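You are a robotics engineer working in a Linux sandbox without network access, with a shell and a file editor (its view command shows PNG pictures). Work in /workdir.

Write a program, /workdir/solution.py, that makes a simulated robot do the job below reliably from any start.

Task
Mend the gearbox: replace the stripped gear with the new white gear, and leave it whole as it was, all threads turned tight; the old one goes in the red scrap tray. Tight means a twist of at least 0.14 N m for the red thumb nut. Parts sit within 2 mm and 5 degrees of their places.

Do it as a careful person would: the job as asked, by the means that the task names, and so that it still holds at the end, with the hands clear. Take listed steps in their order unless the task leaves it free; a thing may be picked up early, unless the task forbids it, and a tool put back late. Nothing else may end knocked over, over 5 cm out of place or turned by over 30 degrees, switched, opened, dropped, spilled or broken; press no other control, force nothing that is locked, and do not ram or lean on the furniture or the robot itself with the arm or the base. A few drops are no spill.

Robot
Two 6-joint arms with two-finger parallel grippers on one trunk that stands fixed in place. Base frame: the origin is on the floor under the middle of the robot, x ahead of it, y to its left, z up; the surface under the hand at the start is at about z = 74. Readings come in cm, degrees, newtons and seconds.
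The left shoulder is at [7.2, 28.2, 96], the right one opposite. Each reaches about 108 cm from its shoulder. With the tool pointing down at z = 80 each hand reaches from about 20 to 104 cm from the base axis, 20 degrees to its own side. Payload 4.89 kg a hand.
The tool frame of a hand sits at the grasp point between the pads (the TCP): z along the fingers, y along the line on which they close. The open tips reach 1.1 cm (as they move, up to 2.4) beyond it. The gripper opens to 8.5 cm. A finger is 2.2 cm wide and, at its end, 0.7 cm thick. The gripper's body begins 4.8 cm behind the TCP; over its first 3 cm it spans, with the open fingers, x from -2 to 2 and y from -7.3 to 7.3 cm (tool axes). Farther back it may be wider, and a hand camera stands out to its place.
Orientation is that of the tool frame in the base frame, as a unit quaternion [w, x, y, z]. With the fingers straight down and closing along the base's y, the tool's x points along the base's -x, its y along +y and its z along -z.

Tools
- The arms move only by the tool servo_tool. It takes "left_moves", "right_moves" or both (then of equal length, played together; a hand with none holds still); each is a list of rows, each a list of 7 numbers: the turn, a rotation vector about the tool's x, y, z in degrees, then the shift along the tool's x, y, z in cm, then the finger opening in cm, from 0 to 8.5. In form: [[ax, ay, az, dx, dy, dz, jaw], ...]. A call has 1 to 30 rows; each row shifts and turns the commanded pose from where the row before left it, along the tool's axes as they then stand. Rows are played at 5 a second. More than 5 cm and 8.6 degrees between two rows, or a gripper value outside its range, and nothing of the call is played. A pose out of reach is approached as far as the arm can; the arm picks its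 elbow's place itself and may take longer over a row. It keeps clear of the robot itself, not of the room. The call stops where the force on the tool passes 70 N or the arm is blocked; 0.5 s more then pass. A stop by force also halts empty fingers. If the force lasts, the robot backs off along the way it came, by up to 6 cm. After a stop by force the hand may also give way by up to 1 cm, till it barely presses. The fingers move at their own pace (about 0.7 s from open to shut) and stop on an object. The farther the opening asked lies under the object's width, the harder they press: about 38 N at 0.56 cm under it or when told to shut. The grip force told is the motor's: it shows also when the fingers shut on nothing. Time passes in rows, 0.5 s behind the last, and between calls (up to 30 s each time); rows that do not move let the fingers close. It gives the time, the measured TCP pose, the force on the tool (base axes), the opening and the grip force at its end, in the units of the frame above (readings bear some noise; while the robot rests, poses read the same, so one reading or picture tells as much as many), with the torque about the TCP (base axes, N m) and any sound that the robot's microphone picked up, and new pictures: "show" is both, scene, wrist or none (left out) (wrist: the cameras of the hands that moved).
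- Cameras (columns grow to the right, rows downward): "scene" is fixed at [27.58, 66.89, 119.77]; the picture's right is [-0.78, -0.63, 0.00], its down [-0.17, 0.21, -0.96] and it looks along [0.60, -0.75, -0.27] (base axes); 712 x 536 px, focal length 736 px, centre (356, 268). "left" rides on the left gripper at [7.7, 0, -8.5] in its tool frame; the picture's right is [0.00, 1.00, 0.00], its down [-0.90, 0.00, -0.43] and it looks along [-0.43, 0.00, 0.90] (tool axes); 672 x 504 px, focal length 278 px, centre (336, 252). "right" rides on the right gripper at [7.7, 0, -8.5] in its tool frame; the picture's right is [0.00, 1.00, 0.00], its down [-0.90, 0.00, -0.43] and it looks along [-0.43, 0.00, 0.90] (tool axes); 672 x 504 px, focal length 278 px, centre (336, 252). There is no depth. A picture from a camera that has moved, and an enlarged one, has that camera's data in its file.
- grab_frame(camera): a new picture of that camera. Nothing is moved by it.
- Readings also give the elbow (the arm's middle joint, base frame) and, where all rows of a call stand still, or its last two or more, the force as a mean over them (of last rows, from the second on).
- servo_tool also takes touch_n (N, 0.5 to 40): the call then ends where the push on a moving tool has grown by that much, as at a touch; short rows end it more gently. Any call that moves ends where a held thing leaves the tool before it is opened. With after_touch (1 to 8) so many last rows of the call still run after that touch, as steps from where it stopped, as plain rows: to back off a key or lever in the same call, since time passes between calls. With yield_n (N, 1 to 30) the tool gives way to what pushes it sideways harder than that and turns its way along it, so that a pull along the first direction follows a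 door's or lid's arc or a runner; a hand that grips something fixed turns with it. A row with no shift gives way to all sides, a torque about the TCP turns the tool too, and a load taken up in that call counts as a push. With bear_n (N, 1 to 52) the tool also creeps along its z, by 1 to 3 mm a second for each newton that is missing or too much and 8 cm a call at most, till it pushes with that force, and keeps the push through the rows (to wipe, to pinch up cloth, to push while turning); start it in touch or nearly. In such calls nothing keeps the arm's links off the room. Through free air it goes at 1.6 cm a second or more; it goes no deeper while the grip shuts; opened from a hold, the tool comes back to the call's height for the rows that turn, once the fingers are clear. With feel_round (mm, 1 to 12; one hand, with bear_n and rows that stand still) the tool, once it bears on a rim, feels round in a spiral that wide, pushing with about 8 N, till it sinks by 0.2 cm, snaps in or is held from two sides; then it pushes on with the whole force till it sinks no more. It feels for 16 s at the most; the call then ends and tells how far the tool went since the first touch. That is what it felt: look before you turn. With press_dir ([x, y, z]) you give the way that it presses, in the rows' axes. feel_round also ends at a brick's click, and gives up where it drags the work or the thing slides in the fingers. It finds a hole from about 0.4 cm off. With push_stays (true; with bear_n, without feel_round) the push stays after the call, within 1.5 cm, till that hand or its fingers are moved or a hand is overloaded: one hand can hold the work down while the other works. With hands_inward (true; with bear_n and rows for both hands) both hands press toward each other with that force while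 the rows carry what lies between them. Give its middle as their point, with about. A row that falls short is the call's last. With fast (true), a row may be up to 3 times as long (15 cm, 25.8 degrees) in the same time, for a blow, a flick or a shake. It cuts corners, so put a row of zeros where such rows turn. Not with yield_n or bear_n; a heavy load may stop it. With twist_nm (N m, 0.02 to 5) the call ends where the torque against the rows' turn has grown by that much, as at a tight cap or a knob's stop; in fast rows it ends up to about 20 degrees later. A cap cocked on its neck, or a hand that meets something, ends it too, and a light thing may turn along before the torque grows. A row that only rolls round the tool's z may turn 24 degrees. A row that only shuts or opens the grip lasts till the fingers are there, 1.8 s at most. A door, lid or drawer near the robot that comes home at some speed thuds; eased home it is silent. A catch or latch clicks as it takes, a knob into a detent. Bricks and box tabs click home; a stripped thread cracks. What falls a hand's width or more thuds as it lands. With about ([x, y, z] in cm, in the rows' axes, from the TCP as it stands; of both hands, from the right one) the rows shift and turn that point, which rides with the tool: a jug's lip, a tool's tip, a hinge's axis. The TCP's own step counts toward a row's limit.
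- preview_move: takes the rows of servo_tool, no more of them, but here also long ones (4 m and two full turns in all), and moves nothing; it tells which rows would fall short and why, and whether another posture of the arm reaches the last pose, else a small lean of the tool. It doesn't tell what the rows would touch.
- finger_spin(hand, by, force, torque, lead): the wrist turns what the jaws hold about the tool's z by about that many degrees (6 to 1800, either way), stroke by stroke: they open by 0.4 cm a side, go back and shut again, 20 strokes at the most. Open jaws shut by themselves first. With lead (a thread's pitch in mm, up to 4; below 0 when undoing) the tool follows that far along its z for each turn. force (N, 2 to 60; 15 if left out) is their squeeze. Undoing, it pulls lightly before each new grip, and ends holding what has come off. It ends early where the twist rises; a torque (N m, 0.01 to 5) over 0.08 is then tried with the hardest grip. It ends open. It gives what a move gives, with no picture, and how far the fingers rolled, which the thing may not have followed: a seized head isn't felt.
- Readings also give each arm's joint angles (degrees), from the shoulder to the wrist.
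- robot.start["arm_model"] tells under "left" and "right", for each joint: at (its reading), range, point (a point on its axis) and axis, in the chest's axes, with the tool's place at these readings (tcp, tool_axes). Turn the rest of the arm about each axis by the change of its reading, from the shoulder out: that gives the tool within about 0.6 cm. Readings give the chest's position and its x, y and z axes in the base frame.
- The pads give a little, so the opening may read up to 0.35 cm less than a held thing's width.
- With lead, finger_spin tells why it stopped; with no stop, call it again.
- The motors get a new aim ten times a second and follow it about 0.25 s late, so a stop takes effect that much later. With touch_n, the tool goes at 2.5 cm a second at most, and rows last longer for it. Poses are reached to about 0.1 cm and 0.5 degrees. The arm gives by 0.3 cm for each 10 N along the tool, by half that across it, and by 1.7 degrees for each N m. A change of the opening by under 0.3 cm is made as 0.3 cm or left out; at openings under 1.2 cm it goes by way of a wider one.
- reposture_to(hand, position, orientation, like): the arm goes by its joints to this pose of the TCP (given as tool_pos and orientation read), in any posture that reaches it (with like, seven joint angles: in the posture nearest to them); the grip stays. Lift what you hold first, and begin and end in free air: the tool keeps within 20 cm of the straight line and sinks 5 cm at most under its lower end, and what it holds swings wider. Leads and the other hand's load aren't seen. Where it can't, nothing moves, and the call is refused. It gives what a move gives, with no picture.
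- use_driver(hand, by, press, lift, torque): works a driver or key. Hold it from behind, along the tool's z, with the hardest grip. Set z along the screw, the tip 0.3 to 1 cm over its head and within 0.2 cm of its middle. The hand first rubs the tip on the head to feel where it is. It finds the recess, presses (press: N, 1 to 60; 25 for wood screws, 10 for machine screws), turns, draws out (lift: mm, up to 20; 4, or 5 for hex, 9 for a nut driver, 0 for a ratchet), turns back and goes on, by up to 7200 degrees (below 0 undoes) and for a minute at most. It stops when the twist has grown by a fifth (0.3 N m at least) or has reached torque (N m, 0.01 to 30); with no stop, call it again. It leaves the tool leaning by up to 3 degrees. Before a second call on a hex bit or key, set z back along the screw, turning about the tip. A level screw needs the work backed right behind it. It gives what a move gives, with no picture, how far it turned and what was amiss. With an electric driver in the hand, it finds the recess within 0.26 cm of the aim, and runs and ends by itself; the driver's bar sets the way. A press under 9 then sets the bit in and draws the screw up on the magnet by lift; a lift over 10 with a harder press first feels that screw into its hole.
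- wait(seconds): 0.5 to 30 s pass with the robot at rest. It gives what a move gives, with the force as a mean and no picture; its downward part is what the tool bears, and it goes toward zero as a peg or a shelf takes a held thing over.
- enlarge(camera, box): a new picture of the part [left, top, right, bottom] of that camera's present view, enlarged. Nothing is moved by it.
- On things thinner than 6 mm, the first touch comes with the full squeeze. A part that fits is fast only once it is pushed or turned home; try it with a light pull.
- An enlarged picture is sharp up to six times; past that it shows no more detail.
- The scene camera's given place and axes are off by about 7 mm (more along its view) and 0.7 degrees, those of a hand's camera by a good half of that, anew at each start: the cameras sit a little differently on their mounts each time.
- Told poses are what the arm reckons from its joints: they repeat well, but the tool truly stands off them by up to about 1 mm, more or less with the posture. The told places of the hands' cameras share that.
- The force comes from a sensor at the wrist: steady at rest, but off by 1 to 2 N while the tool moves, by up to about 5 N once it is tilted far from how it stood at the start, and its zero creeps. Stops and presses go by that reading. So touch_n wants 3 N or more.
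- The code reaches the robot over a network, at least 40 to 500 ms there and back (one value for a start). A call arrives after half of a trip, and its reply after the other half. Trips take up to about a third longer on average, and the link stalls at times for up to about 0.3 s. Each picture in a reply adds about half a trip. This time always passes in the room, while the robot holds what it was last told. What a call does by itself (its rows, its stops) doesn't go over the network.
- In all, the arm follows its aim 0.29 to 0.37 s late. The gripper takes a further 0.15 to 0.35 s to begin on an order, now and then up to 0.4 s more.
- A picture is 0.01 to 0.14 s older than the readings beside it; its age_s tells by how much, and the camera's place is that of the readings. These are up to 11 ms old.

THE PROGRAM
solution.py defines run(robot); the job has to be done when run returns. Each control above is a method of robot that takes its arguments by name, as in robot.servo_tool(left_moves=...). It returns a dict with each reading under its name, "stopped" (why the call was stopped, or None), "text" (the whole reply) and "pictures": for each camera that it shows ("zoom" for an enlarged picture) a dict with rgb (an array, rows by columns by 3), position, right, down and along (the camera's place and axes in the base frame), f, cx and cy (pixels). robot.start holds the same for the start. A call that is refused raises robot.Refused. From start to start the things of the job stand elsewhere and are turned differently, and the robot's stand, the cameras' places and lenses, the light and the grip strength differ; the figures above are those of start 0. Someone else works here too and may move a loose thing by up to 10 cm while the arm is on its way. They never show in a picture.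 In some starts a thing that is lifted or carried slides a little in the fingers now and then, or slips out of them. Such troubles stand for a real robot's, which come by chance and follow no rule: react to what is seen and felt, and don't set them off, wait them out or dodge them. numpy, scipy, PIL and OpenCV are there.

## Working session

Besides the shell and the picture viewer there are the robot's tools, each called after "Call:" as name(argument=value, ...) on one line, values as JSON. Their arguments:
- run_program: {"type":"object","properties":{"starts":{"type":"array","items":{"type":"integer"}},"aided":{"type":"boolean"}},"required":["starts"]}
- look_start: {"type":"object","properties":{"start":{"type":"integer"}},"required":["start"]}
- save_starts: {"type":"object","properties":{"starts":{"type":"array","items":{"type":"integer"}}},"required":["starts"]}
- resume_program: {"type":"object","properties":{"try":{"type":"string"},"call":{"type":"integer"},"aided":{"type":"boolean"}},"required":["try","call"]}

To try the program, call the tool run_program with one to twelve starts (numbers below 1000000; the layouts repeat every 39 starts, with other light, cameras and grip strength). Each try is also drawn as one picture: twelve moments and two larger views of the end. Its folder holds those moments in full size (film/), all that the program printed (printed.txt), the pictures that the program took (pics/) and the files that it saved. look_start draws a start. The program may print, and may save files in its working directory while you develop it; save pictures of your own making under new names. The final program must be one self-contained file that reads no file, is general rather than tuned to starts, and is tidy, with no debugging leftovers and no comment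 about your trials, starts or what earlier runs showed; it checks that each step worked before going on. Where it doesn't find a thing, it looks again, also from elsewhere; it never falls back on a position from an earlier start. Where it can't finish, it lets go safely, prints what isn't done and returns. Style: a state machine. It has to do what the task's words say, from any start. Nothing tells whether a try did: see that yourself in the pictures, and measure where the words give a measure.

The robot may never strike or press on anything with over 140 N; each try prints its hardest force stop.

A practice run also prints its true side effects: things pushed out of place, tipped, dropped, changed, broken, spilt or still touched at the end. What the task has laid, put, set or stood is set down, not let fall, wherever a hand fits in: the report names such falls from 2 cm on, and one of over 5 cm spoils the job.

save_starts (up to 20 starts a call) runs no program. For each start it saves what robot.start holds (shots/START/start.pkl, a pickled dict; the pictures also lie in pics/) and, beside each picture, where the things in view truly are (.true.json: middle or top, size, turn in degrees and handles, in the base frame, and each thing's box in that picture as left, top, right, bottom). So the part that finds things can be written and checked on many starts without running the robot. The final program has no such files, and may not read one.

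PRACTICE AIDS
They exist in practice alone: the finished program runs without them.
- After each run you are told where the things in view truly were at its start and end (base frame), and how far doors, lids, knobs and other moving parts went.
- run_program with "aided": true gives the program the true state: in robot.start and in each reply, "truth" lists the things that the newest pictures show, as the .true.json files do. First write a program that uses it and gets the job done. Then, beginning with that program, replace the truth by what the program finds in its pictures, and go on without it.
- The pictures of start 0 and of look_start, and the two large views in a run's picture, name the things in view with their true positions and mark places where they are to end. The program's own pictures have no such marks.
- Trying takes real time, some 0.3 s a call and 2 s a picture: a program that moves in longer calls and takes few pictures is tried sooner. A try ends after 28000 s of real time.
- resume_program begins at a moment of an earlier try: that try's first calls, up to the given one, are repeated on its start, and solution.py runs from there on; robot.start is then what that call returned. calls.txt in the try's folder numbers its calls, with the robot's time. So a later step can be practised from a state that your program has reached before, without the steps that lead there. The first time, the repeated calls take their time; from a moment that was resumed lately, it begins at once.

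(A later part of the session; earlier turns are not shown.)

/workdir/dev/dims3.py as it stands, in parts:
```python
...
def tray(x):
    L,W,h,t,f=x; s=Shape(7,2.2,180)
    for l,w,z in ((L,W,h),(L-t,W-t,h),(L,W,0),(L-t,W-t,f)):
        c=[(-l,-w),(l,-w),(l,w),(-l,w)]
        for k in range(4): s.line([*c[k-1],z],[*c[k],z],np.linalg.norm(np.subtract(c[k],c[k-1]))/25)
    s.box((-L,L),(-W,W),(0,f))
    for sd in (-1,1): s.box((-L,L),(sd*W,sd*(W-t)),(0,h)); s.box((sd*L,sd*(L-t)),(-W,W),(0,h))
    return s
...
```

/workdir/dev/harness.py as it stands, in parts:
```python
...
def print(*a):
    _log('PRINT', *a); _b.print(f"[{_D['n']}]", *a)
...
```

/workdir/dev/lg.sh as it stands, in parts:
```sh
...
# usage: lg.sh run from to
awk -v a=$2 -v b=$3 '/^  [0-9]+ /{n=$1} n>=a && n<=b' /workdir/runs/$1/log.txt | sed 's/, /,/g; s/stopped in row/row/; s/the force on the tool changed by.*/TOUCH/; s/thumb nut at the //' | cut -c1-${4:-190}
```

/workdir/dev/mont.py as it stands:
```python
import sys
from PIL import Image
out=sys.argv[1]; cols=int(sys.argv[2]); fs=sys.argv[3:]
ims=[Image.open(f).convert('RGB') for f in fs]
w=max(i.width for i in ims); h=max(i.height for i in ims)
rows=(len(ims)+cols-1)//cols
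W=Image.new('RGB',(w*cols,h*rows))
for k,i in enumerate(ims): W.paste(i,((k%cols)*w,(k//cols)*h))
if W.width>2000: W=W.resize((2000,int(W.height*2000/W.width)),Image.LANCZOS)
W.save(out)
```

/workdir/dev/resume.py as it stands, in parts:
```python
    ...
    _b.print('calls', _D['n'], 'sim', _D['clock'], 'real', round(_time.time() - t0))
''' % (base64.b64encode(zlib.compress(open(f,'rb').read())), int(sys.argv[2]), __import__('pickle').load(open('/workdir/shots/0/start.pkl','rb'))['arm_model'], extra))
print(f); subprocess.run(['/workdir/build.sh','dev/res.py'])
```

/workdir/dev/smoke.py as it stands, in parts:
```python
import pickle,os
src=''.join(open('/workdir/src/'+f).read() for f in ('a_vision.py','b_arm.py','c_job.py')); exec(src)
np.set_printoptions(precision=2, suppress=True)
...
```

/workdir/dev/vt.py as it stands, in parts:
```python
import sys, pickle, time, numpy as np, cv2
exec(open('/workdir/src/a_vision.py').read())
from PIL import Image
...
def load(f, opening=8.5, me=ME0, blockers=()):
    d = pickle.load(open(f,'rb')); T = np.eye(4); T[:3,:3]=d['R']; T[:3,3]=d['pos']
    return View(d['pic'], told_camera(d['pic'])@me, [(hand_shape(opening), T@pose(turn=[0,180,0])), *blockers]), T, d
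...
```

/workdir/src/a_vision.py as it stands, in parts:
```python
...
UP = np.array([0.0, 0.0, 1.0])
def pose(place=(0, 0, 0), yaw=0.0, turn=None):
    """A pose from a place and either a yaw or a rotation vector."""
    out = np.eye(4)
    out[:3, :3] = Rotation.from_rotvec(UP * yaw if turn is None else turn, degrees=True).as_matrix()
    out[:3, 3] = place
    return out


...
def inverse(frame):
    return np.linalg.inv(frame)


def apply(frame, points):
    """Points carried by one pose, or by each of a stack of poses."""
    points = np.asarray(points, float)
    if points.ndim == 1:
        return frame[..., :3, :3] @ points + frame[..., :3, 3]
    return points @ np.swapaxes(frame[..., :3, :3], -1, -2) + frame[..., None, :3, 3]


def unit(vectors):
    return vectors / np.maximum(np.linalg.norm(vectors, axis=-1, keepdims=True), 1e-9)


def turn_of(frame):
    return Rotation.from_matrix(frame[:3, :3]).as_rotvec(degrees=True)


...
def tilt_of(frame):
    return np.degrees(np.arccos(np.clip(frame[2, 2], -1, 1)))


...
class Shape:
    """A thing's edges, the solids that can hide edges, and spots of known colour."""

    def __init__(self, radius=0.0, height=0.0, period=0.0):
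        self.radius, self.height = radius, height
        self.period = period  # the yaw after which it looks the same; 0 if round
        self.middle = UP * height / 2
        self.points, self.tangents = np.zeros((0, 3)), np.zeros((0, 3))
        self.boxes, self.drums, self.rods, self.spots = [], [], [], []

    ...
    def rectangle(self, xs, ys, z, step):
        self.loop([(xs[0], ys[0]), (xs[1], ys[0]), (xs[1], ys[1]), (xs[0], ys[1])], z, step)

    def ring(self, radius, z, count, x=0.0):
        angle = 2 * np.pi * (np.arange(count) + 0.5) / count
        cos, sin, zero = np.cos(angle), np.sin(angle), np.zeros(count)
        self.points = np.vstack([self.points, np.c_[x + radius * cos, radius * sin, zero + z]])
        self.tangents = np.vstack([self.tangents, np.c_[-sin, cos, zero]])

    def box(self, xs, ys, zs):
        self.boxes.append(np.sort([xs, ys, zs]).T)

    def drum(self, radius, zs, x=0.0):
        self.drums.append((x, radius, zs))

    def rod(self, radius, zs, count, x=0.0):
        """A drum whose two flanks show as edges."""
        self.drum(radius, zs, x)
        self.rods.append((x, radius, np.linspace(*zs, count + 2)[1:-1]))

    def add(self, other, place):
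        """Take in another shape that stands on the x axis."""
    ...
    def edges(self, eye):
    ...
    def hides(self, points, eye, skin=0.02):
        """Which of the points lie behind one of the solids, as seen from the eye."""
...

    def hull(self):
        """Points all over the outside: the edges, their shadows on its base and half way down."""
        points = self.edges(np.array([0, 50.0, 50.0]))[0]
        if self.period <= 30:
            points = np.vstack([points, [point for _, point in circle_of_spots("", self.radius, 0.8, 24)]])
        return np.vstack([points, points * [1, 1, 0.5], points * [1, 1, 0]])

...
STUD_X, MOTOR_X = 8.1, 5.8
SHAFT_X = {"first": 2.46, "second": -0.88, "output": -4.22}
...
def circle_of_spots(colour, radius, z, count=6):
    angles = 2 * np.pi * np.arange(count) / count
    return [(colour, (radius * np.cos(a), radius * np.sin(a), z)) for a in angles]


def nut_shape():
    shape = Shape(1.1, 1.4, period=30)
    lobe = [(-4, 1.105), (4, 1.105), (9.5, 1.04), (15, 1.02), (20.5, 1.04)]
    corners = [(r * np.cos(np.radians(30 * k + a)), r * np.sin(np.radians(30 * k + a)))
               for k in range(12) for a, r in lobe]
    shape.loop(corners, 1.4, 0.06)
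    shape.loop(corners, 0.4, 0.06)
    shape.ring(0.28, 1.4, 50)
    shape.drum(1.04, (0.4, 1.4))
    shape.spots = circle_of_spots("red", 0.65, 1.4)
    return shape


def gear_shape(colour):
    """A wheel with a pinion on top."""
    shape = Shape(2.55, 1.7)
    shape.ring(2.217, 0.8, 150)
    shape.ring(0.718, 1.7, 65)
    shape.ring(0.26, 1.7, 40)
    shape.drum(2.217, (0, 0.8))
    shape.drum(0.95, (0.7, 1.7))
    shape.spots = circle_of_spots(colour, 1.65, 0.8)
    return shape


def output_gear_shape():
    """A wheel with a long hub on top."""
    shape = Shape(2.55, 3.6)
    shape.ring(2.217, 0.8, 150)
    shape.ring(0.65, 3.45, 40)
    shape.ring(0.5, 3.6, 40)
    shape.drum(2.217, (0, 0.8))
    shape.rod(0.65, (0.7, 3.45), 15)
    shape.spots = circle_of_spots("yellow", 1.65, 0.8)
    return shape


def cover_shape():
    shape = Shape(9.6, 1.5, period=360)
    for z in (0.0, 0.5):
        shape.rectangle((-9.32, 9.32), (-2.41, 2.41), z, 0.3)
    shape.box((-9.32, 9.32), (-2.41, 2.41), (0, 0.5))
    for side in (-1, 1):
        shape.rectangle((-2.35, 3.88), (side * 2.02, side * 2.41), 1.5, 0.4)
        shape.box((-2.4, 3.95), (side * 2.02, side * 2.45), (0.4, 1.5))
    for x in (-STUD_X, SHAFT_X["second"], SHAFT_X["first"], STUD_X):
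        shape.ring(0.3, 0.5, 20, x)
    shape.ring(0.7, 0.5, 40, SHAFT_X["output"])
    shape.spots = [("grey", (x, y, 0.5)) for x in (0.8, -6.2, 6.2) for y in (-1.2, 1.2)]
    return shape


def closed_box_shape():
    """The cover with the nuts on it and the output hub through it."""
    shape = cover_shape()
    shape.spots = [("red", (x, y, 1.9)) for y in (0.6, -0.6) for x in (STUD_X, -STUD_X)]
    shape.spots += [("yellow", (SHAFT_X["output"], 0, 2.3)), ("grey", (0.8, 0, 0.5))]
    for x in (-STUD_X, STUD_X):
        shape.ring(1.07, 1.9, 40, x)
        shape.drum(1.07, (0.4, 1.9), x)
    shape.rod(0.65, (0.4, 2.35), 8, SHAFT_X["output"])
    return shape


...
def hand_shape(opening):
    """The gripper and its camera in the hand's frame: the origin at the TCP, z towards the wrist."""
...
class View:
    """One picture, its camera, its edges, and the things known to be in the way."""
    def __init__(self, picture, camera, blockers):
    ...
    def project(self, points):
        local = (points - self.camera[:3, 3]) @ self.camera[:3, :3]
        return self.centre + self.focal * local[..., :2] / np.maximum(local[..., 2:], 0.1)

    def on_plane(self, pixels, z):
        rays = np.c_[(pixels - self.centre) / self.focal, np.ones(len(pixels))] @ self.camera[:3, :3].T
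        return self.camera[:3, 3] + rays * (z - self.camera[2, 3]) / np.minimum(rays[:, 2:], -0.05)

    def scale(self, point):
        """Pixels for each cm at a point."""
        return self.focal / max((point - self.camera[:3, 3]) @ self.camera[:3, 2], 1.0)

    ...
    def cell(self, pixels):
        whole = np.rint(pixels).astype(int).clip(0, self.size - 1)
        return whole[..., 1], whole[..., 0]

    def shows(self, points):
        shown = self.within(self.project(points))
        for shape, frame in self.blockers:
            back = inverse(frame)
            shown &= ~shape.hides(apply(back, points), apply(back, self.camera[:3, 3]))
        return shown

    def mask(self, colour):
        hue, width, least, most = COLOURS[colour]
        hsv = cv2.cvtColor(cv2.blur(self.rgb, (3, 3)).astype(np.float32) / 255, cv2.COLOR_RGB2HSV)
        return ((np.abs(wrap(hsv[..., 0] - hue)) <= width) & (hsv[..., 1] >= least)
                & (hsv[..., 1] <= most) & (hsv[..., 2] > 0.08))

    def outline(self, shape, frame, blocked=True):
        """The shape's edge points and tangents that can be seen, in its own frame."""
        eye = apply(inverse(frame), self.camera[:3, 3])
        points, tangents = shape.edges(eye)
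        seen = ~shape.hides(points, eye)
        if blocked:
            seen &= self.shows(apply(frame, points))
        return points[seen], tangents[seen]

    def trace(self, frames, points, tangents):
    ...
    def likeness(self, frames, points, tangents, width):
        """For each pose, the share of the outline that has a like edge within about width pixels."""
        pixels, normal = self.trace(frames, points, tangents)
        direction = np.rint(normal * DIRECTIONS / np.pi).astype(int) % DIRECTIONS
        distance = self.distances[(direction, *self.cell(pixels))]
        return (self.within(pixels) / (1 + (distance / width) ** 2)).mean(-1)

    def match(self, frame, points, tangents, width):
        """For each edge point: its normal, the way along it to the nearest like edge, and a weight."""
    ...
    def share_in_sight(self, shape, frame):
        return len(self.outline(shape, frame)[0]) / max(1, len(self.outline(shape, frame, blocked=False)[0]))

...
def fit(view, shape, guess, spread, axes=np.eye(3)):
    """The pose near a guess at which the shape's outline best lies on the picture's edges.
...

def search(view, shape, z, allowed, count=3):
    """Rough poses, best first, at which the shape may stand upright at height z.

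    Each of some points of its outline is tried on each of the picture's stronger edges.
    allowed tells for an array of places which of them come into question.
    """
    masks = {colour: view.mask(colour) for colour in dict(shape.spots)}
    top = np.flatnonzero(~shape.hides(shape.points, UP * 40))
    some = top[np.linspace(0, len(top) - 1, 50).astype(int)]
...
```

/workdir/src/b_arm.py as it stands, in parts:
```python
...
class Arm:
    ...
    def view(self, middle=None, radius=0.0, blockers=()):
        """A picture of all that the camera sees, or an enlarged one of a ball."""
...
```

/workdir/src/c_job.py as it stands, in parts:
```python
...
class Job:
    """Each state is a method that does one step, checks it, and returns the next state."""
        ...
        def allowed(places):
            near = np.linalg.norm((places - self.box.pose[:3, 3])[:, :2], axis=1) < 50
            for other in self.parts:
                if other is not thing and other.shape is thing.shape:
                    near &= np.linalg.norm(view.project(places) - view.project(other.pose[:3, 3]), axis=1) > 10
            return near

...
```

```bash
cd /workdir && for s in 16 22; do echo == $s; grep -B14 'did not close on the white' runs/012_start$s/log.txt | sed 's/, /,/g' | cut -c1-170; done; for s in 1 4 10; do grep -m1 -B3 'fell short' runs/012_start$s/log.txt | sed 's/, /,/g' | cut -c1-170; done
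```

```text
== 16
  181 374.2 r n5 [76.73,1.35,90.53] y90.3 a[5.8,-6.0] F [-0.02,-0.06,0.26] Tz -0.03 o 2.03 48.0  
  182 376.1 r n5 [61.65,1.33,90.53] y90.2 a[5.7,-6.1] F [0.4,-0.1,0.7] Tz 0.01 o 8.5 0.2  
  183 378.6 r n9 [70.67,1.32,91.05] y-0.1 a[-0.1,-0.1] F [-0.02,-0.53,0.27] Tz 0.0 o 8.5 0.0  
  186 381.8 r n10 [79.66,-0.41,91.02] y-110.0 a[0.2,0.3] F [0.11,-0.31,0.41] Tz -0.02 o 8.5 0.1  
DROP 6 stripped  out 2.8 v 3 ([10.2,3.5,0.7],180,'away',np.float64(13.0))
== approach white gear table [188] t=381.8
  189 386.7 r n19 [67.71,-27.48,89.46] y114.3 a[-0.3,0.2] F [-0.27,-1.03,0.04] Tz -0.02 o 3.04 0.1  
  190 388.3 r n4 [67.65,-27.5,83.61] y113.7 a[-0.0,-0.3] F [0.51,-0.25,0.08] Tz 0.01 o 3.04 0.0  
    f036 r2.55 s0.86 v1.00 c1.00 [67.73,-27.6,75.24] y113.9 a[-0.1,-0.1] moved [0.07,-0.09,0.02] true white ge [-0.03,0.0,-0.09] 177.0 0
== grasp white gear table [191] t=388.3
  192 390.0 r n3 [67.75,-27.58,81.61] y113.7 a[-0.0,-0.3] F [0.25,-0.77,0.33] Tz -0.01 o 3.04 0.0  
  193 392.8 r n10 touch_n=6 [67.74,-27.56,78.55] y113.7 a[-0.0,-0.3] F [0.03,-0.96,-0.2] Tz 0.0 o 3.04 0.0  
  194 394.7 r n3 [67.73,-27.56,78.55] y113.7 a[-0.0,-0.3] F [-0.01,-1.01,-0.24] Tz 0.01 o 0.0 38.2  
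  195 396.2 r n1 [67.73,-27.56,78.55] y113.7 a[-0.0,-0.3] F [-0.01,-1.03,-0.24] Tz 0.0 o 3.08 0.1  
TROUBLE the fingers did not close on the white gear
== 22
  181 385.9 r n6 [73.2,1.38,90.71] y89.8 a[11.5,-9.1] F [-0.75,-0.16,-0.48] Tz -0.05 o 2.04 42.6  
  182 388.5 r n5 [73.2,1.38,90.71] y89.8 a[11.5,-9.1] F [-0.53,-0.28,-0.28] Tz -0.04 o 8.47 0.1  
  183 391.3 r n10 [76.15,1.35,91.02] y0.0 a[-0.1,0.0] F [0.22,-1.18,-1.03] Tz -0.02 o 8.47 0.0  
  186 394.5 r n9 [69.32,-0.91,91.0] y-110.1 a[0.0,-0.0] F [0.1,-0.88,-1.0] Tz -0.02 o 8.47 0.0  
DROP 6 stripped  out 2.3 v 0 ([-5.1,3.0,1.3],149,'away',np.float64(2.8))
== approach white gear table [188] t=394.5
  189 397.6 r n7 [62.66,-18.31,89.4] y-115.2 a[-0.3,0.1] F [-0.22,-1.29,-0.85] Tz -0.01 o 3.11 0.2  
  190 399.3 r n5 [62.69,-18.32,82.59] y-115.2 a[-0.2,0.0] F [0.02,-1.41,-0.61] Tz -0.01 o 3.11 0.1  
    f036 r2.55 s0.88 v1.00 c1.00 [62.67,-18.35,74.0] y-115.1 a[-0.0,-0.2] moved [-0.03,0.01,-0.18] true white ge [0.03,-0.05,-0.05] -61.0 0
== grasp white gear table [191] t=399.3
  192 401.2 r n3 [62.72,-18.31,80.37] y-115.2 a[0.1,-0.4] F [0.3,-0.59,-0.01] Tz -0.02 o 3.11 0.1  
  193 404.0 r n10 touch_n=6 [62.72,-18.34,77.33] y-115.2 a[0.1,-0.4] F [-0.49,-1.26,-0.13] Tz 0.0 o 3.11 0.1  
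  194 406.1 r n3 [62.72,-18.34,77.33] y-115.2 a[0.1,-0.4] F [-0.57,-1.25,-0.22] Tz 0.0 o 0.0 33.3  
  195 407.7 r n1 [62.72,-18.34,77.33] y-115.2 a[0.1,-0.4] F [-0.54,-1.23,-0.23] Tz 0.0 o 3.07 0.0  
TROUBLE the fingers did not close on the white gear
  164 350.8 l n17 touch_n=4.5 [80.5,6.34,88.04] y90.0 a[-0.1,-0.4] F [0.13,0.53,-0.25] Tz 0.01 o 2.04 41.2  
  165 352.2 l n3 [80.52,6.34,90.27] y90.0 a[-0.1,-0.4] F [-0.38,0.31,-0.5] Tz 0.01 o 2.04 41.8  
  166 353.9 l n5 [85.61,6.32,90.56] y90.1 a[5.3,-5.0] F [0.2,-0.1,-0.9] Tz 0.03 o 2.04 41.5  
TROUBLE the left hand fell short of its goal
  111 298.3 r n4 touch_n=4.5 [67.69,-4.8,78.47] y17.0 a[0.0,-0.1] F [0.18,0.06,-0.48] Tz 0.0 o 1.95 45.7  
  112 300.6 r n7 [67.66,-4.79,89.53] y17.0 a[0.0,-0.1] F [-0.09,0.54,0.3] Tz -0.01 o 1.95 45.9  
  113 303.8 r n13 [72.53,-7.7,89.58] y-159.0 a[2.4,-1.4] F [0.1,0.4,-0.6] Tz 0.01 o 1.95 46.0  
TROUBLE the right hand fell short of its goal
  179 378.7 l n4 touch_n=4.5 [71.99,2.33,79.09] y-152.1 a[0.0,-0.0] F [-0.84,0.13,-0.05] Tz 0.0 o 2.05 44.2  
  180 380.9 l n7 [72.02,2.31,90.17] y-152.1 a[0.0,-0.0] F [-1.08,0.85,0.16] Tz 0.01 o 2.05 44.7  
  181 382.8 l n6 [85.51,2.92,90.27] y-150.4 a[4.8,0.7] F [-0.8,0.1,-0.6] Tz 0.01 o 2.05 44.8  
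TROUBLE the left hand fell short of its goal
```

```bash
cd /workdir && python - <<'E'
import cv2,numpy as np,pickle,glob
fs=sorted(glob.glob('runs/012_*/d*_bz.pkl')); print(len(fs), len(glob.glob('runs/012_*/d*_az.pkl')))
ims=[]
for f in fs:
    d=pickle.load(open(f,'rb')); im=cv2.resize(cv2.imdecode(d['png'],1)[...,::-1],(200,150),interpolation=cv2.INTER_AREA)
    cv2.putText(im,f[14:-7],(2,14),0,0.5,(255,255,255),1); ims.append(im)
while len(ims)%10: ims.append(ims[0]*0)
cv2.imwrite('/tmp/a.jpg',np.vstack([np.hstack(ims[i:i+10]) for i in range(0,len(ims),10)]))
E
```

```text
71 72
```

View /tmp/a.jpg

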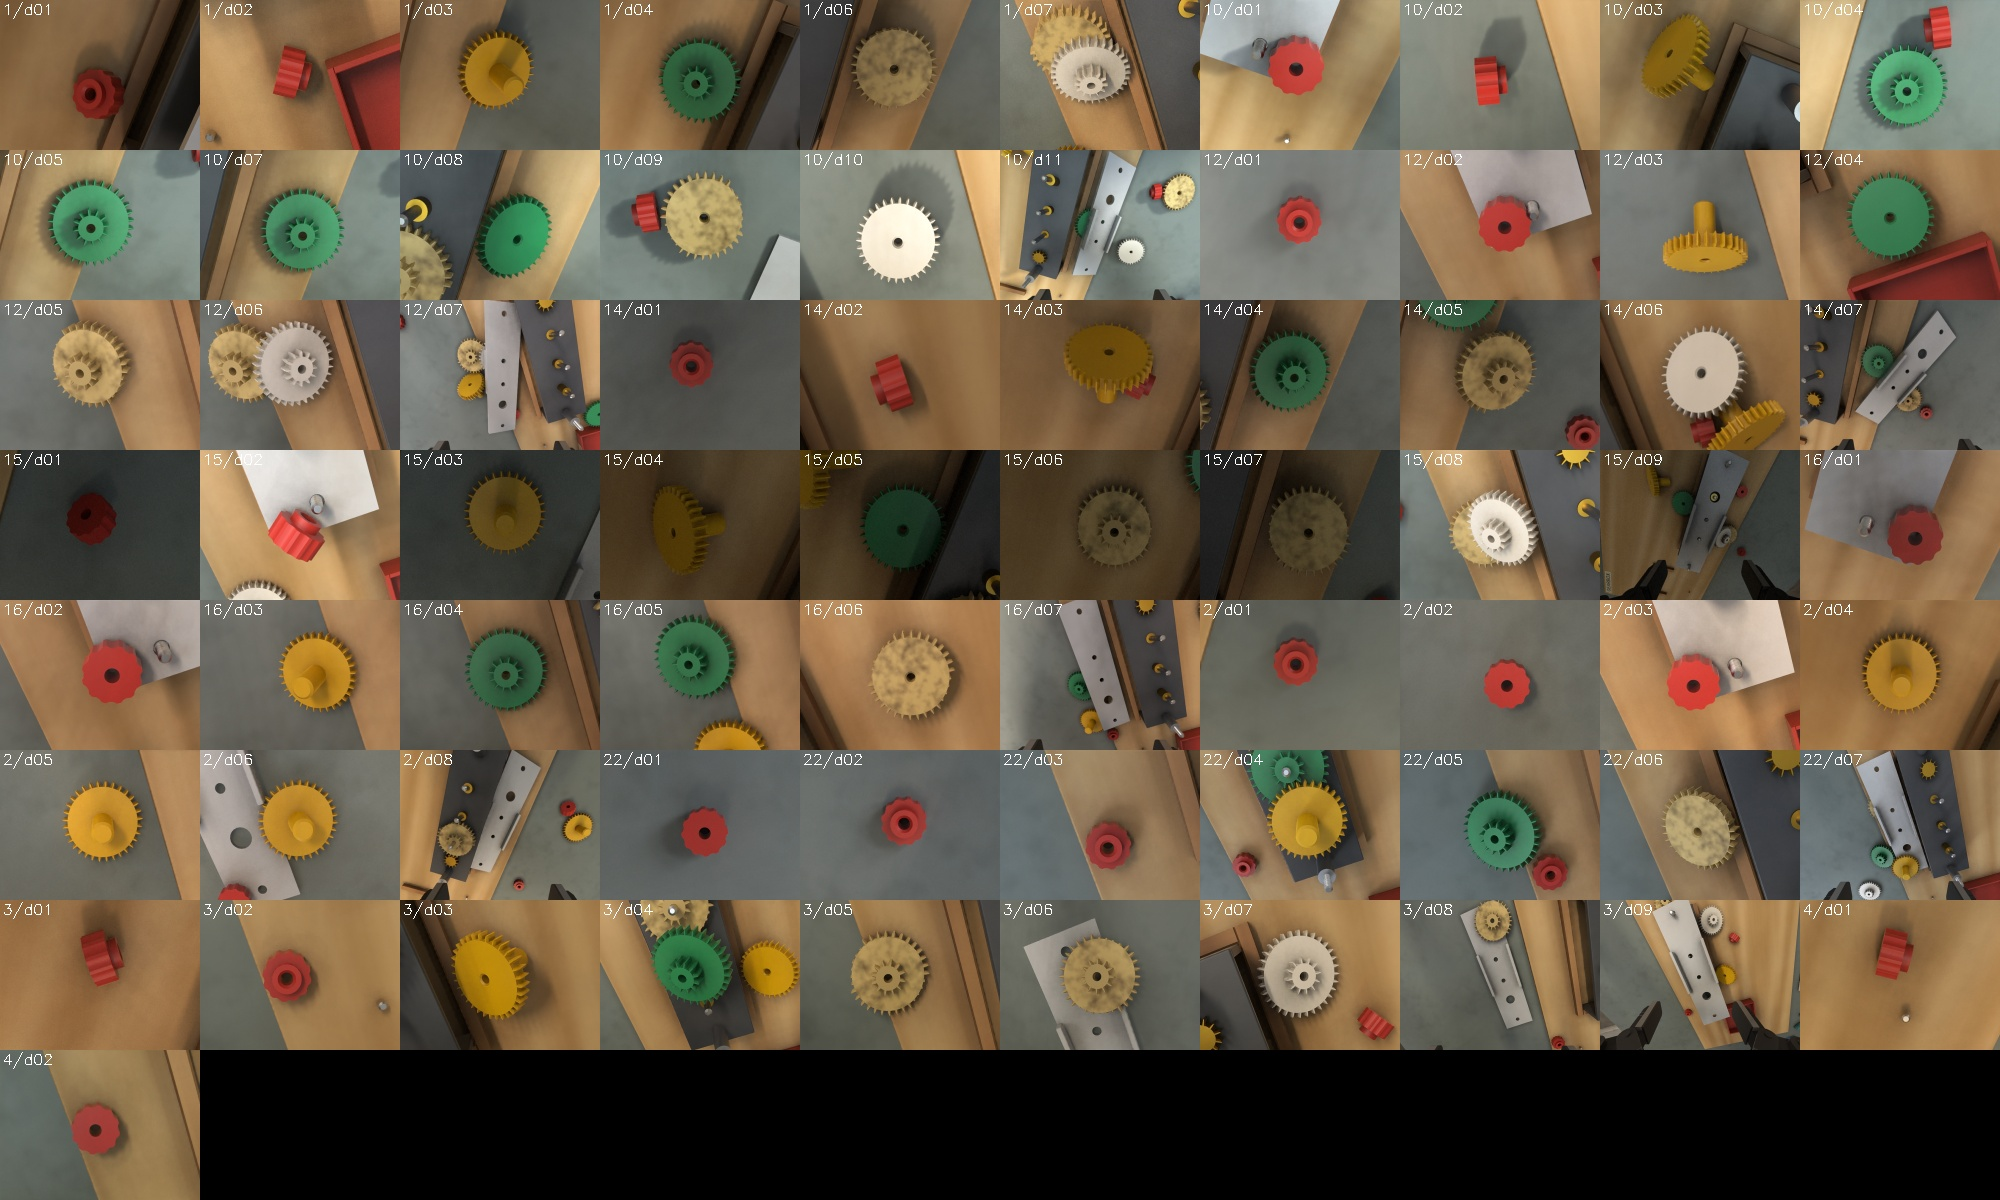

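```bash
cd /workdir && cat > dev/dd.py <<'E'
import sys, pickle, time, glob, numpy as np, cv2
exec(''.join(open('/workdir/src/'+f).read() for f in ('a_vision.py','b_arm.py','c_job.py')))
np.set_printoptions(precision=2, suppress=True, linewidth=170)
class R:
    start=pickle.load(open('/workdir/shots/0/start.pkl','rb')); Refused=ValueError
def dview(f, blockers=()):
    d=pickle.load(open(f,'rb')); t=d['told']
    pic=dict(rgb=cv2.imdecode(d['png'],1), right=t[:3,0], down=t[:3,1], along=t[:3,2], position=t[:3,3], f=d['f'], cx=d['c'][0], cy=d['c'][1])
    b=[(hand_shape(d['opening']), d['hand'])] if 'hand' in d else []
    return View(pic, d['camera'], b+list(blockers)), d
def draw(v, items, text=''):
    im = v.rgb.copy()
    for shape, fr in items:
        p, t = v.outline(shape, fr)
        if not len(p): continue
        w = v.match(fr, p, t, 1)[2]
        for q, k in zip(v.project(apply(fr, p)), w):
            cv2.circle(im, (int(q[0]*16), int(q[1]*16)), 28, (0,255,255) if k>0.5 else (255,0,255), -1, cv2.LINE_AA, 4)
    cv2.putText(im, text, (5,30), 0, 1.0, (255,255,255), 2)
    return im
def sheet(ims, cols=3, out='/tmp/a.jpg', W=2000):
    ims = list(ims)
    while len(ims)%cols: ims.append(ims[0]*0)
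    im = np.vstack([np.hstack(ims[i:i+cols]) for i in range(0,len(ims),cols)])
    if im.shape[1]>W: im = cv2.resize(im,(W,int(im.shape[0]*W/im.shape[1])), interpolation=cv2.INTER_AREA)
    cv2.imwrite(out, im[...,::-1])
E
python - <<'E'
exec(open('/workdir/dev/dd.py').read())
j=Job(R); a=j.arms[0]; print(a.span,a.side_offset,a.wrist_link,a.hand_length,a.shoulder, j.arms[1].side_offset)
ims=[]
for f in ['012_start10/d02_aw','012_start3/d01_bw']:
    v,d=dview(f'runs/{f}.pkl'); B=d['poses'][0]; S=24
    xs=np.arange(38*S,-38*S,-1)/S; ys=np.arange(-12*S,11*S)/S
    P=np.stack(np.meshgrid(xs,ys)+(np.full((len(ys),len(xs)),1.0),),-1) if isinstance(np.meshgrid(xs,ys),tuple) else None
    q=v.project(apply(B,P.reshape(-1,3))).reshape(len(ys),len(xs),2).astype(np.float32)
    im=cv2.remap(v.rgb,q[...,0],q[...,1],cv2.INTER_CUBIC)
    for x in range(-35,36,5):
        for y in range(-10,11,5): cv2.drawMarker(im,((38-x)*S,(y+12)*S),(0,255,255),0,8)
        cv2.putText(im,str(x),((38-x)*S,20),0,0.6,(255,255,255),1)
    ims.append(im)
sheet(ims,1)
E
python dev/mont.py /tmp/b.png 2 runs/011_start0/film/01_39s.png runs/011_start0/film/05_256s.png runs/011_start0/film/07_445s.png runs/011_start0/film/08_616s.png
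```

```text
81.70644414566482 13.393208 9.994736000000001 24.205832 [  6.01 -42.01  95.99] -13.40808
```

View /tmp/a.jpg

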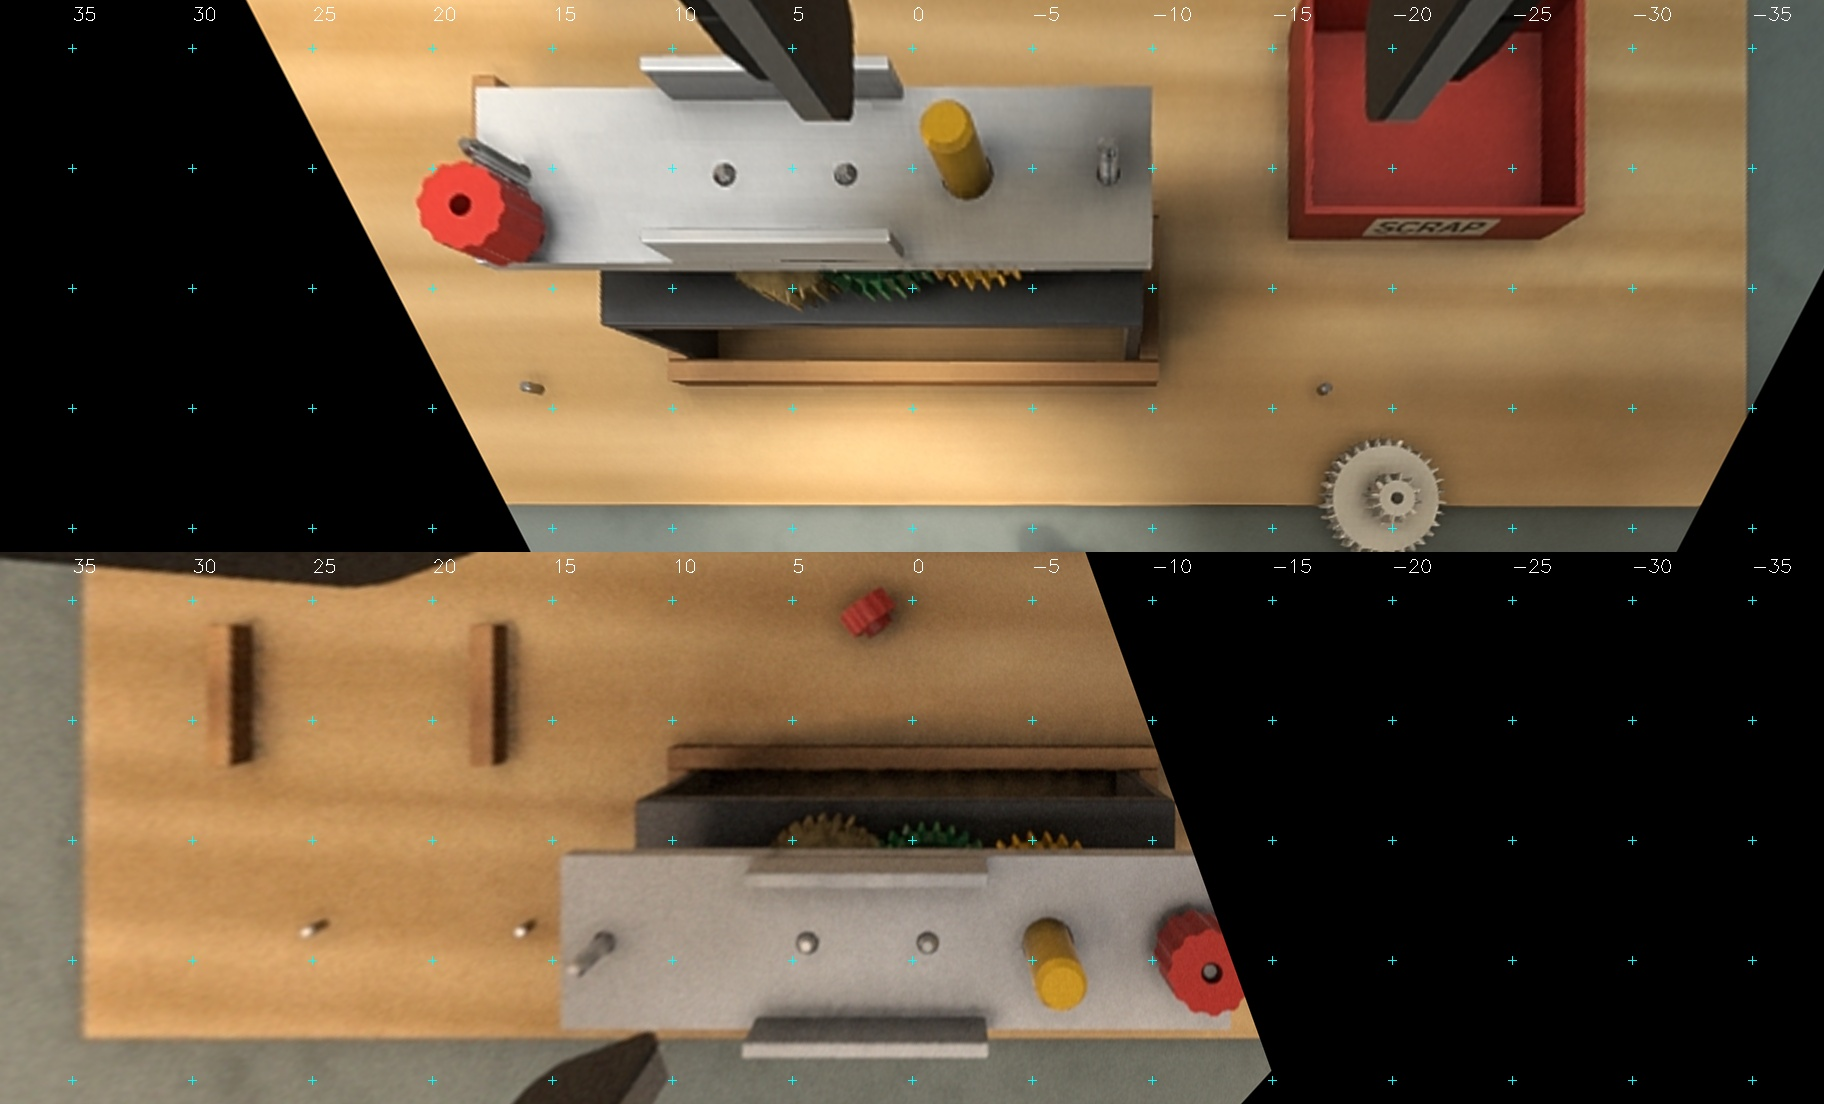

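View /tmp/b.png

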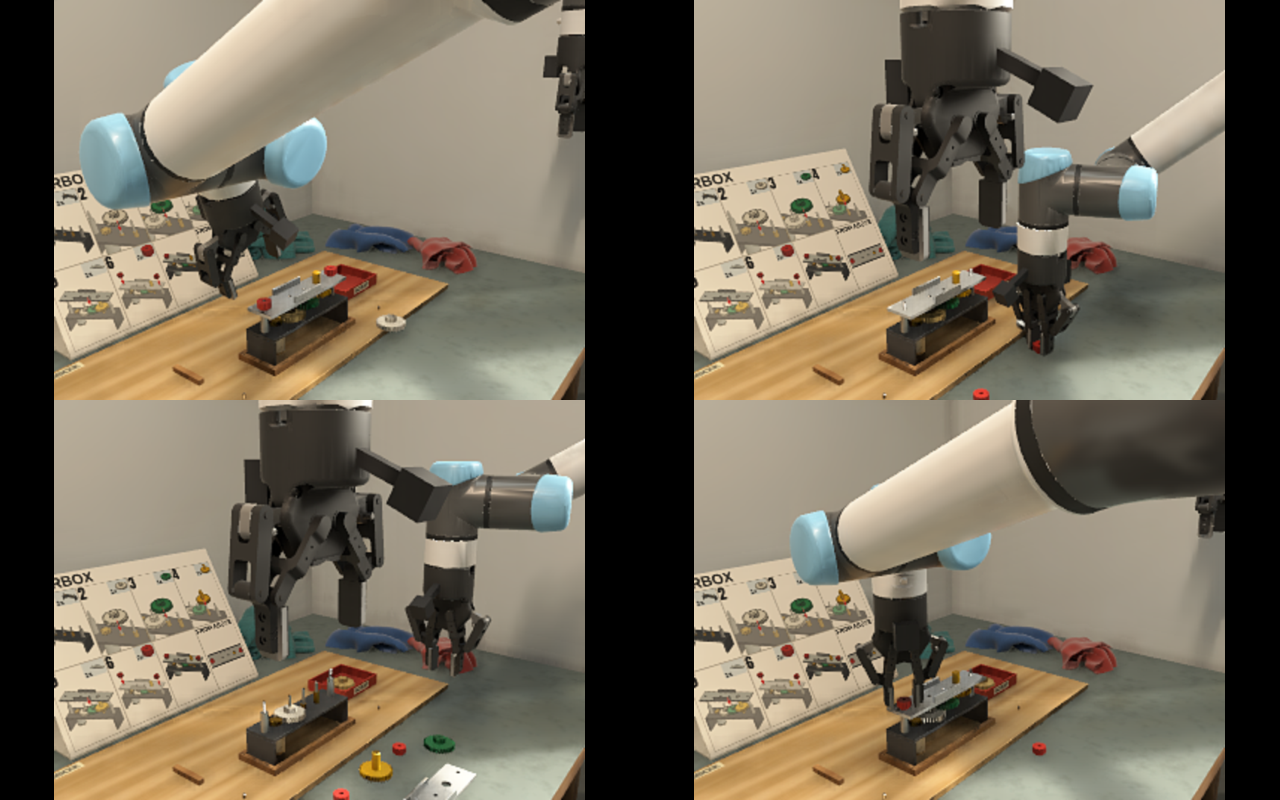

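```bash
cd /workdir && cp -r src src_v1 && python - <<'E'
import re
p='/workdir/src/a_vision.py'; s=open(p).read()
s=s.replace('''    def __init__(self, radius=0.0, height=0.0, period=0.0):
        self.radius, self.height = radius, height
        self.period = period  # the yaw after which it looks the same; 0 if round
''','''    def __init__(self, radius=0.0, height=0.0, period=0.0):
        self.radius, self.height = radius, height
        self.period = period  # the yaw after which it looks the same; 0 if it always does
        self.round = period <= 30
        self.aspects = [(0, tilt, 0) for tilt in range(0, 181, 18)] if self.round else [(0, 0, 0)]
''')
s=s.replace('''    def hull(self):''','''    def seen_from(self, eye):
        points, tangents = self.edges(eye)
        seen = ~self.hides(points, eye)
        return points[seen], tangents[seen]

    def hull(self):''')
s=s.replace('if self.period <= 30:','if self.round:')
s=s.replace('''    shape.drum(1.04, (0.4, 1.4))
    shape.spots = circle_of_spots("red", 0.65, 1.4)''','''    shape.ring(0.28, 0.0, 50)
    shape.ring(0.6, 0.0, 70)
    shape.rod(1.07, (0.4, 1.4), 14)
    shape.rod(0.6, (0.0, 0.5), 6)
    shape.spots = circle_of_spots("red", 0.7, 0.9)''')
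s=s.replace('''def gear_shape(colour):
    """A wheel with a pinion on top."""
    shape = Shape(2.55, 1.7)
    shape.ring(2.217, 0.8, 150)
    shape.ring(0.718, 1.7, 65)
    shape.ring(0.26, 1.7, 40)
    shape.drum(2.217, (0, 0.8))
    shape.drum(0.95, (0.7, 1.7))
    shape.spots = circle_of_spots(colour, 1.65, 0.8)
    return shape''','''def wheel_shape(height, colour):
    shape = Shape(2.55, height)
    shape.ring(2.217, 0.8, 150)
    shape.ring(2.217, 0.0, 150)
    shape.ring(0.26, 0.0, 40)
    shape.drum(2.5, (0, 0.8))
    shape.spots = circle_of_spots(colour, 1.65, 0.5)
    return shape


def gear_shape(colour):
    """A wheel with a pinion on top."""
    shape = wheel_shape(1.7, colour)
    shape.ring(0.718, 1.7, 65)
    shape.ring(0.26, 1.7, 40)
    shape.drum(0.95, (0.7, 1.7))
    return shape''')
s=s.replace('''    shape = Shape(2.55, 3.6)
    shape.ring(2.217, 0.8, 150)
''','''    shape = wheel_shape(3.6, "yellow")
''').replace('''    shape.drum(2.217, (0, 0.8))
    shape.rod(0.65, (0.7, 3.45), 15)
    shape.spots = circle_of_spots("yellow", 1.65, 0.8)
''','''    shape.rod(0.65, (0.7, 3.45), 22)
''')
s=s.replace('''    shape.spots = [("grey", (x, y, 0.5)) for x in (0.8, -6.2, 6.2) for y in (-1.2, 1.2)]
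    return shape''','''    shape.spots = [("grey", (x, y, 0.5)) for x in (0.8, -6.2, 6.2) for y in (-1.2, 1.2)]
    shape.aspects += [(roll, 0, 0) for roll in (-25, 25, -55, 55, -155, 155, 180)] + [(0, -14, 0), (0, 14, 0)]
    return shape''')
s=s.replace('''    for x in (-STUD_X, SHAFT_X["second"], SHAFT_X["first"], STUD_X):
        shape.ring(0.3, 0.5, 20, x)
    shape.ring(0.7, 0.5, 40, SHAFT_X["output"])
''','').replace('''        shape.rectangle((-9.32, 9.32), (-2.41, 2.41), z, 0.3)
''','''        shape.rectangle((-9.32, 9.32), (-2.41, 2.41), z, 0.3)
        shape.ring(0.7, z, 40, SHAFT_X["output"])
        for x in (-STUD_X, SHAFT_X["second"], SHAFT_X["first"], STUD_X):
            shape.ring(0.3, z, 20, x)
''')
s=s.replace('''    shape = cover_shape()
    shape.spots = [("red"''','''    shape = Shape(9.6, 1.5, period=360)
    shape.add(cover_shape(), np.zeros(3))
    shape.spots = [("red"''')
s=s.replace('''    def on_plane(self, pixels, z):
        rays = np.c_[(pixels - self.centre) / self.focal, np.ones(len(pixels))] @ self.camera[:3, :3].T
''','''    def rays(self, pixels):
        return unit(np.c_[(pixels - self.centre) / self.focal, np.ones(len(pixels))] @ self.camera[:3, :3].T)

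    def on_plane(self, pixels, z):
        rays = self.rays(pixels)
''')
s=s.replace('''    def outline(self, shape, frame, blocked=True):
        """The shape's edge points and tangents that can be seen, in its own frame."""
        eye = apply(inverse(frame), self.camera[:3, 3])
        points, tangents = shape.edges(eye)
        seen = ~shape.hides(points, eye)
        if blocked:
            seen &= self.shows(apply(frame, points))
        return points[seen], tangents[seen]
''','''    def facing(self, shape, frame):
        """The edge points and tangents that the shape turns towards the camera, in its own frame."""
        return shape.seen_from(apply(inverse(frame), self.camera[:3, 3]))

    def outline(self, shape, frame):
        points, tangents = self.facing(shape, frame)
        shown = self.shows(apply(frame, points))
        return points[shown], tangents[shown]
''')
s=s.replace("return len(self.outline(shape, frame)[0]) / max(1, len(self.outline(shape, frame, blocked=False)[0]))","return self.shows(apply(frame, self.facing(shape, frame)[0])).mean()")
i=s.index('def search(')
s=s[:i]+'''def basis(first, second):
    """Orthonormal axes as columns: along first, along what is left of second, and across both."""
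    first = unit(first)
    across = unit(np.cross(first, second))
    return np.stack([first, np.cross(across, first), across], axis=-1)


def search(view, shape, heights, allowed):
    """Rough poses, best first, at which the shape may lie with its middle at one of the heights.

    In each of its aspects, some points of its outline are tried on each of the picture's stronger
    edges. allowed tells for an array of middles which of them come into question.
    """
    masks = {colour: view.mask(colour) for colour in dict(shape.spots)}
    coloured = cv2.dilate(np.any(list(masks.values()), axis=0).astype(np.uint8), np.ones((7, 7)))
    strong = np.flatnonzero(coloured[view.cell(view.edges)])
    strong = strong[np.argsort(-view.edge_strengths[strong])[:9000:2]]
    pixels, steps = np.tile(view.edges[strong], (2, 1)), np.kron([[1], [-1]], view.edge_tangents[strong])
    rays = view.rays(pixels)
    towards = -rays if shape.round else np.tile(UP, (len(rays), 1))
    axes = basis(towards, np.cross(np.cross(rays, view.rays(pixels + steps)), towards))
    found = []
    for aspect in shape.aspects:
        eye = pose(turn=aspect)[:3, 2]
        points, tangents = shape.seen_from(shape.middle + 30 * eye)
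        some = np.linspace(0, len(points) - 1, 48).astype(int)
        for anchor, z in itertools.product(some[::6], heights):
            frames = np.tile(np.eye(4), (len(pixels), 1, 1))
            frames[:, :3, :3] = axes @ basis(eye, tangents[anchor]).T
            rise = frames[:, 2:3, :3] @ (points[anchor] - shape.middle)
            frames[:, :3, 3] = view.on_plane(pixels, z + rise) - apply(frames, points[anchor])
            frames = frames[allowed(apply(frames, shape.middle))]
            right = [masks[colour][view.cell(view.project(apply(frames, spot)))] for colour, spot in shape.spots]
            frames = frames[np.mean(right, axis=0) > 0.65]
            for chosen, count in ((some[1::4], 300), (some, 20)):
                scores = view.likeness(frames, points[chosen], tangents[chosen], 1.3 + view.focal / 500)
                best = np.argsort(-scores)[:count]
                frames = frames[best]
            found += zip(scores[best], frames)
    return [frame for score, frame in sorted(found, key=lambda item: -item[0]) if score > 0.3]


def distinct(frames, count, alike):
    """The first poses of which no two are alike."""
    chosen = []
    for frame in frames:
        if len(chosen) < count and not any(alike(inverse(other) @ frame) for other in chosen):
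            chosen.append(frame)
    return chosen
'''
s=s.replace('import cv2\n','import itertools\n\nimport cv2\n')
open(p,'w').write(s)
E
cat > dev/t4.py <<'E'
exec(open('/workdir/dev/dd.py').read())
from multiprocessing import Pool
cv2.setNumThreads(1)
j=Job(R)
NAMES=['red thumb nut']*2+['gearbox cover','yellow output gear','green gear','stripped gear','white gear']
def setup(f):
    d=pickle.load(open(f,'rb')); part=j.parts[d['part']]
    bl=[(j.box.shape,d['poses'][0]),(j.tray.shape,d['poses'][1])]+[(p.shape,P) for p,P,m in zip(j.parts,d['poses'][2:],d['mounted']) if m and p is not part]
    v,d=dview(f,bl); z=pickle.load(open(f[:-5]+'z.pkl','rb')); vz=dview(f[:-5]+'z.pkl')[0] if f[-5]=='w' else v
    T=min((t for t in z['truth'] if t['name']==NAMES[d['part']] and 'centre' in t), key=lambda t: np.linalg.norm(vz.project(np.array(t['centre']))-vz.size/2))
    return v,d,part,T
def one(f):
    v,d,part,T=setup(f); shape=part.shape; c=np.array(T['centre']); t0=time.time()
    px=v.project(c); lim=(1.2+0.2*shape.radius)*v.scale(c)
    fr=search(v,shape,74+np.array([0.8,2.2,3.6,7,8.5,10,11.5]),lambda m: np.linalg.norm(v.project(m)-px,axis=1)<lim); t1=time.time()
    G=distinct(fr,10,lambda c: (tilt_of(c) if shape.round else np.linalg.norm(turn_of(c)))<25)
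    out=[]
    for k,g in enumerate(G):
        F,sc=fit(v,shape,g,[0.6,0.12,0.12,{0:8,30:10}.get(shape.period,2),7,7],basis(apply(g,shape.middle)-v.camera[:3,3],v.camera[:3,0]))
        out.append(((sc-0.45)*len(v.outline(shape,F)[0]),sc,F,k))
    out.sort(key=lambda o:-o[0])
    if not out: return f,None,'none'
    e,sc,F,k=out[0]; rival=next((o for o in out if tilt_of(inverse(F)@o[2])>25),(0,0))
    err=np.linalg.norm(apply(F,shape.middle)-c); bad=err>0.5 or abs(tilt_of(F)-T['tilt'])>5
    return f,F,f"{'BAD' if bad else 'ok '} {f[14:-4]} {part.name[:5]} s{sc:.2f} e{e:.0f} k{k} rival {rival[0]:.0f}/{rival[1]:.2f} err {err:.2f} tilt {tilt_of(F):.0f}/{T['tilt']} t {t1-t0:.1f}+{time.time()-t1:.1f}"
if __name__=='__main__':
    fs=sorted(glob.glob(sys.argv[1]))
    with Pool(2) as P: res=P.map(one,fs,1)
    pickle.dump(res,open('/tmp/t4.pkl','wb')); open('/tmp/t4.txt','w').write('\n'.join(r[2] for r in res)+'\n')
E
export OMP_NUM_THREADS=1 OPENBLAS_NUM_THREADS=1; time python dev/t4.py 'runs/012_start1[045]/d*_bz.pkl'; cat /tmp/t4.txt
```

```text
ok  10/d01_bz thumb s0.86 e104 k2 rival 21/0.51 err 0.04 tilt 0/0 t 2.0+1.2
ok  10/d02_bz thumb s0.82 e122 k0 rival 9/0.48 err 0.19 tilt 90/90 t 1.7+1.8
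ok  10/d03_bz yello s0.67 e53 k0 rival -25/0.35 err 0.08 tilt 117/117 t 2.4+1.6
ok  10/d04_bz green s0.89 e113 k4 rival 60/0.76 err 0.09 tilt 0/0 t 2.6+1.5
ok  10/d05_bz green s0.88 e110 k0 rival 55/0.74 err 0.10 tilt 0/0 t 2.9+1.5
ok  10/d07_bz green s0.88 e111 k0 rival 56/0.74 err 0.13 tilt 0/0 t 2.6+1.5
ok  10/d08_bz green s0.70 e48 k0 rival 41/0.67 err 0.05 tilt 146/146 t 2.4+1.5
ok  10/d09_bz strip s0.75 e58 k2 rival 10/0.49 err 0.07 tilt 180/180 t 3.3+1.4
ok  10/d10_bz white s0.82 e70 k0 rival 12/0.50 err 0.09 tilt 179/180 t 3.0+1.4
ok  10/d11_bz cover s0.91 e166 k1 rival 137/0.88 err 0.04 tilt 30/30 t 2.9+1.7
BAD 14/d01_bz thumb s0.74 e74 k2 rival 60/0.63 err 0.44 tilt 1/180 t 1.7+1.6
ok  14/d02_bz thumb s0.70 e73 k0 rival 53/0.62 err 0.10 tilt 91/90 t 1.9+1.7
ok  14/d03_bz yello s0.62 e37 k0 rival -29/0.33 err 0.04 tilt 125/125 t 2.6+1.5
ok  14/d04_bz green s0.84 e99 k0 rival 48/0.70 err 0.01 tilt 13/12 t 2.5+1.5
ok  14/d05_bz strip s0.85 e101 k1 rival 46/0.69 err 0.09 tilt 22/22 t 4.1+1.4
ok  14/d06_bz white s0.74 e54 k0 rival 51/0.72 err 0.11 tilt 150/150 t 1.9+1.4
ok  14/d07_bz cover s0.86 e147 k2 rival 108/0.79 err 0.05 tilt 18/18 t 2.7+1.7
ok  15/d01_bz thumb s0.82 e96 k1 rival 29/0.53 err 0.11 tilt 51/50 t 2.0+1.7
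BAD 15/d02_bz thumb s0.74 e85 k0 rival 84/0.70 err 10.92 tilt 102/90 t 3.6+1.5
ok  15/d03_bz yello s0.88 e117 k0 rival -3/0.44 err 0.09 tilt 0/0 t 1.7+1.6
ok  15/d04_bz yello s0.64 e46 k0 rival -26/0.34 err 0.07 tilt 125/125 t 2.7+1.6
ok  15/d05_bz green s0.86 e70 k0 rival 17/0.52 err 0.06 tilt 176/177 t 1.9+1.4
ok  15/d06_bz strip s0.81 e91 k0 rival 47/0.70 err 0.07 tilt 0/0 t 3.4+1.3
ok  15/d07_bz strip s0.80 e66 k2 rival 9/0.48 err 0.04 tilt 179/180 t 3.1+1.3
BAD 15/d08_bz white s0.49 e9 k2 rival -8/0.41 err 2.42 tilt 90/36 t 3.8+1.3
ok  15/d09_bz cover s0.88 e133 k5 rival 101/0.81 err 0.04 tilt 1/0 t 2.2+1.6
real	0m55.544s
user	1m48.431s
sys	0m0.424s
```

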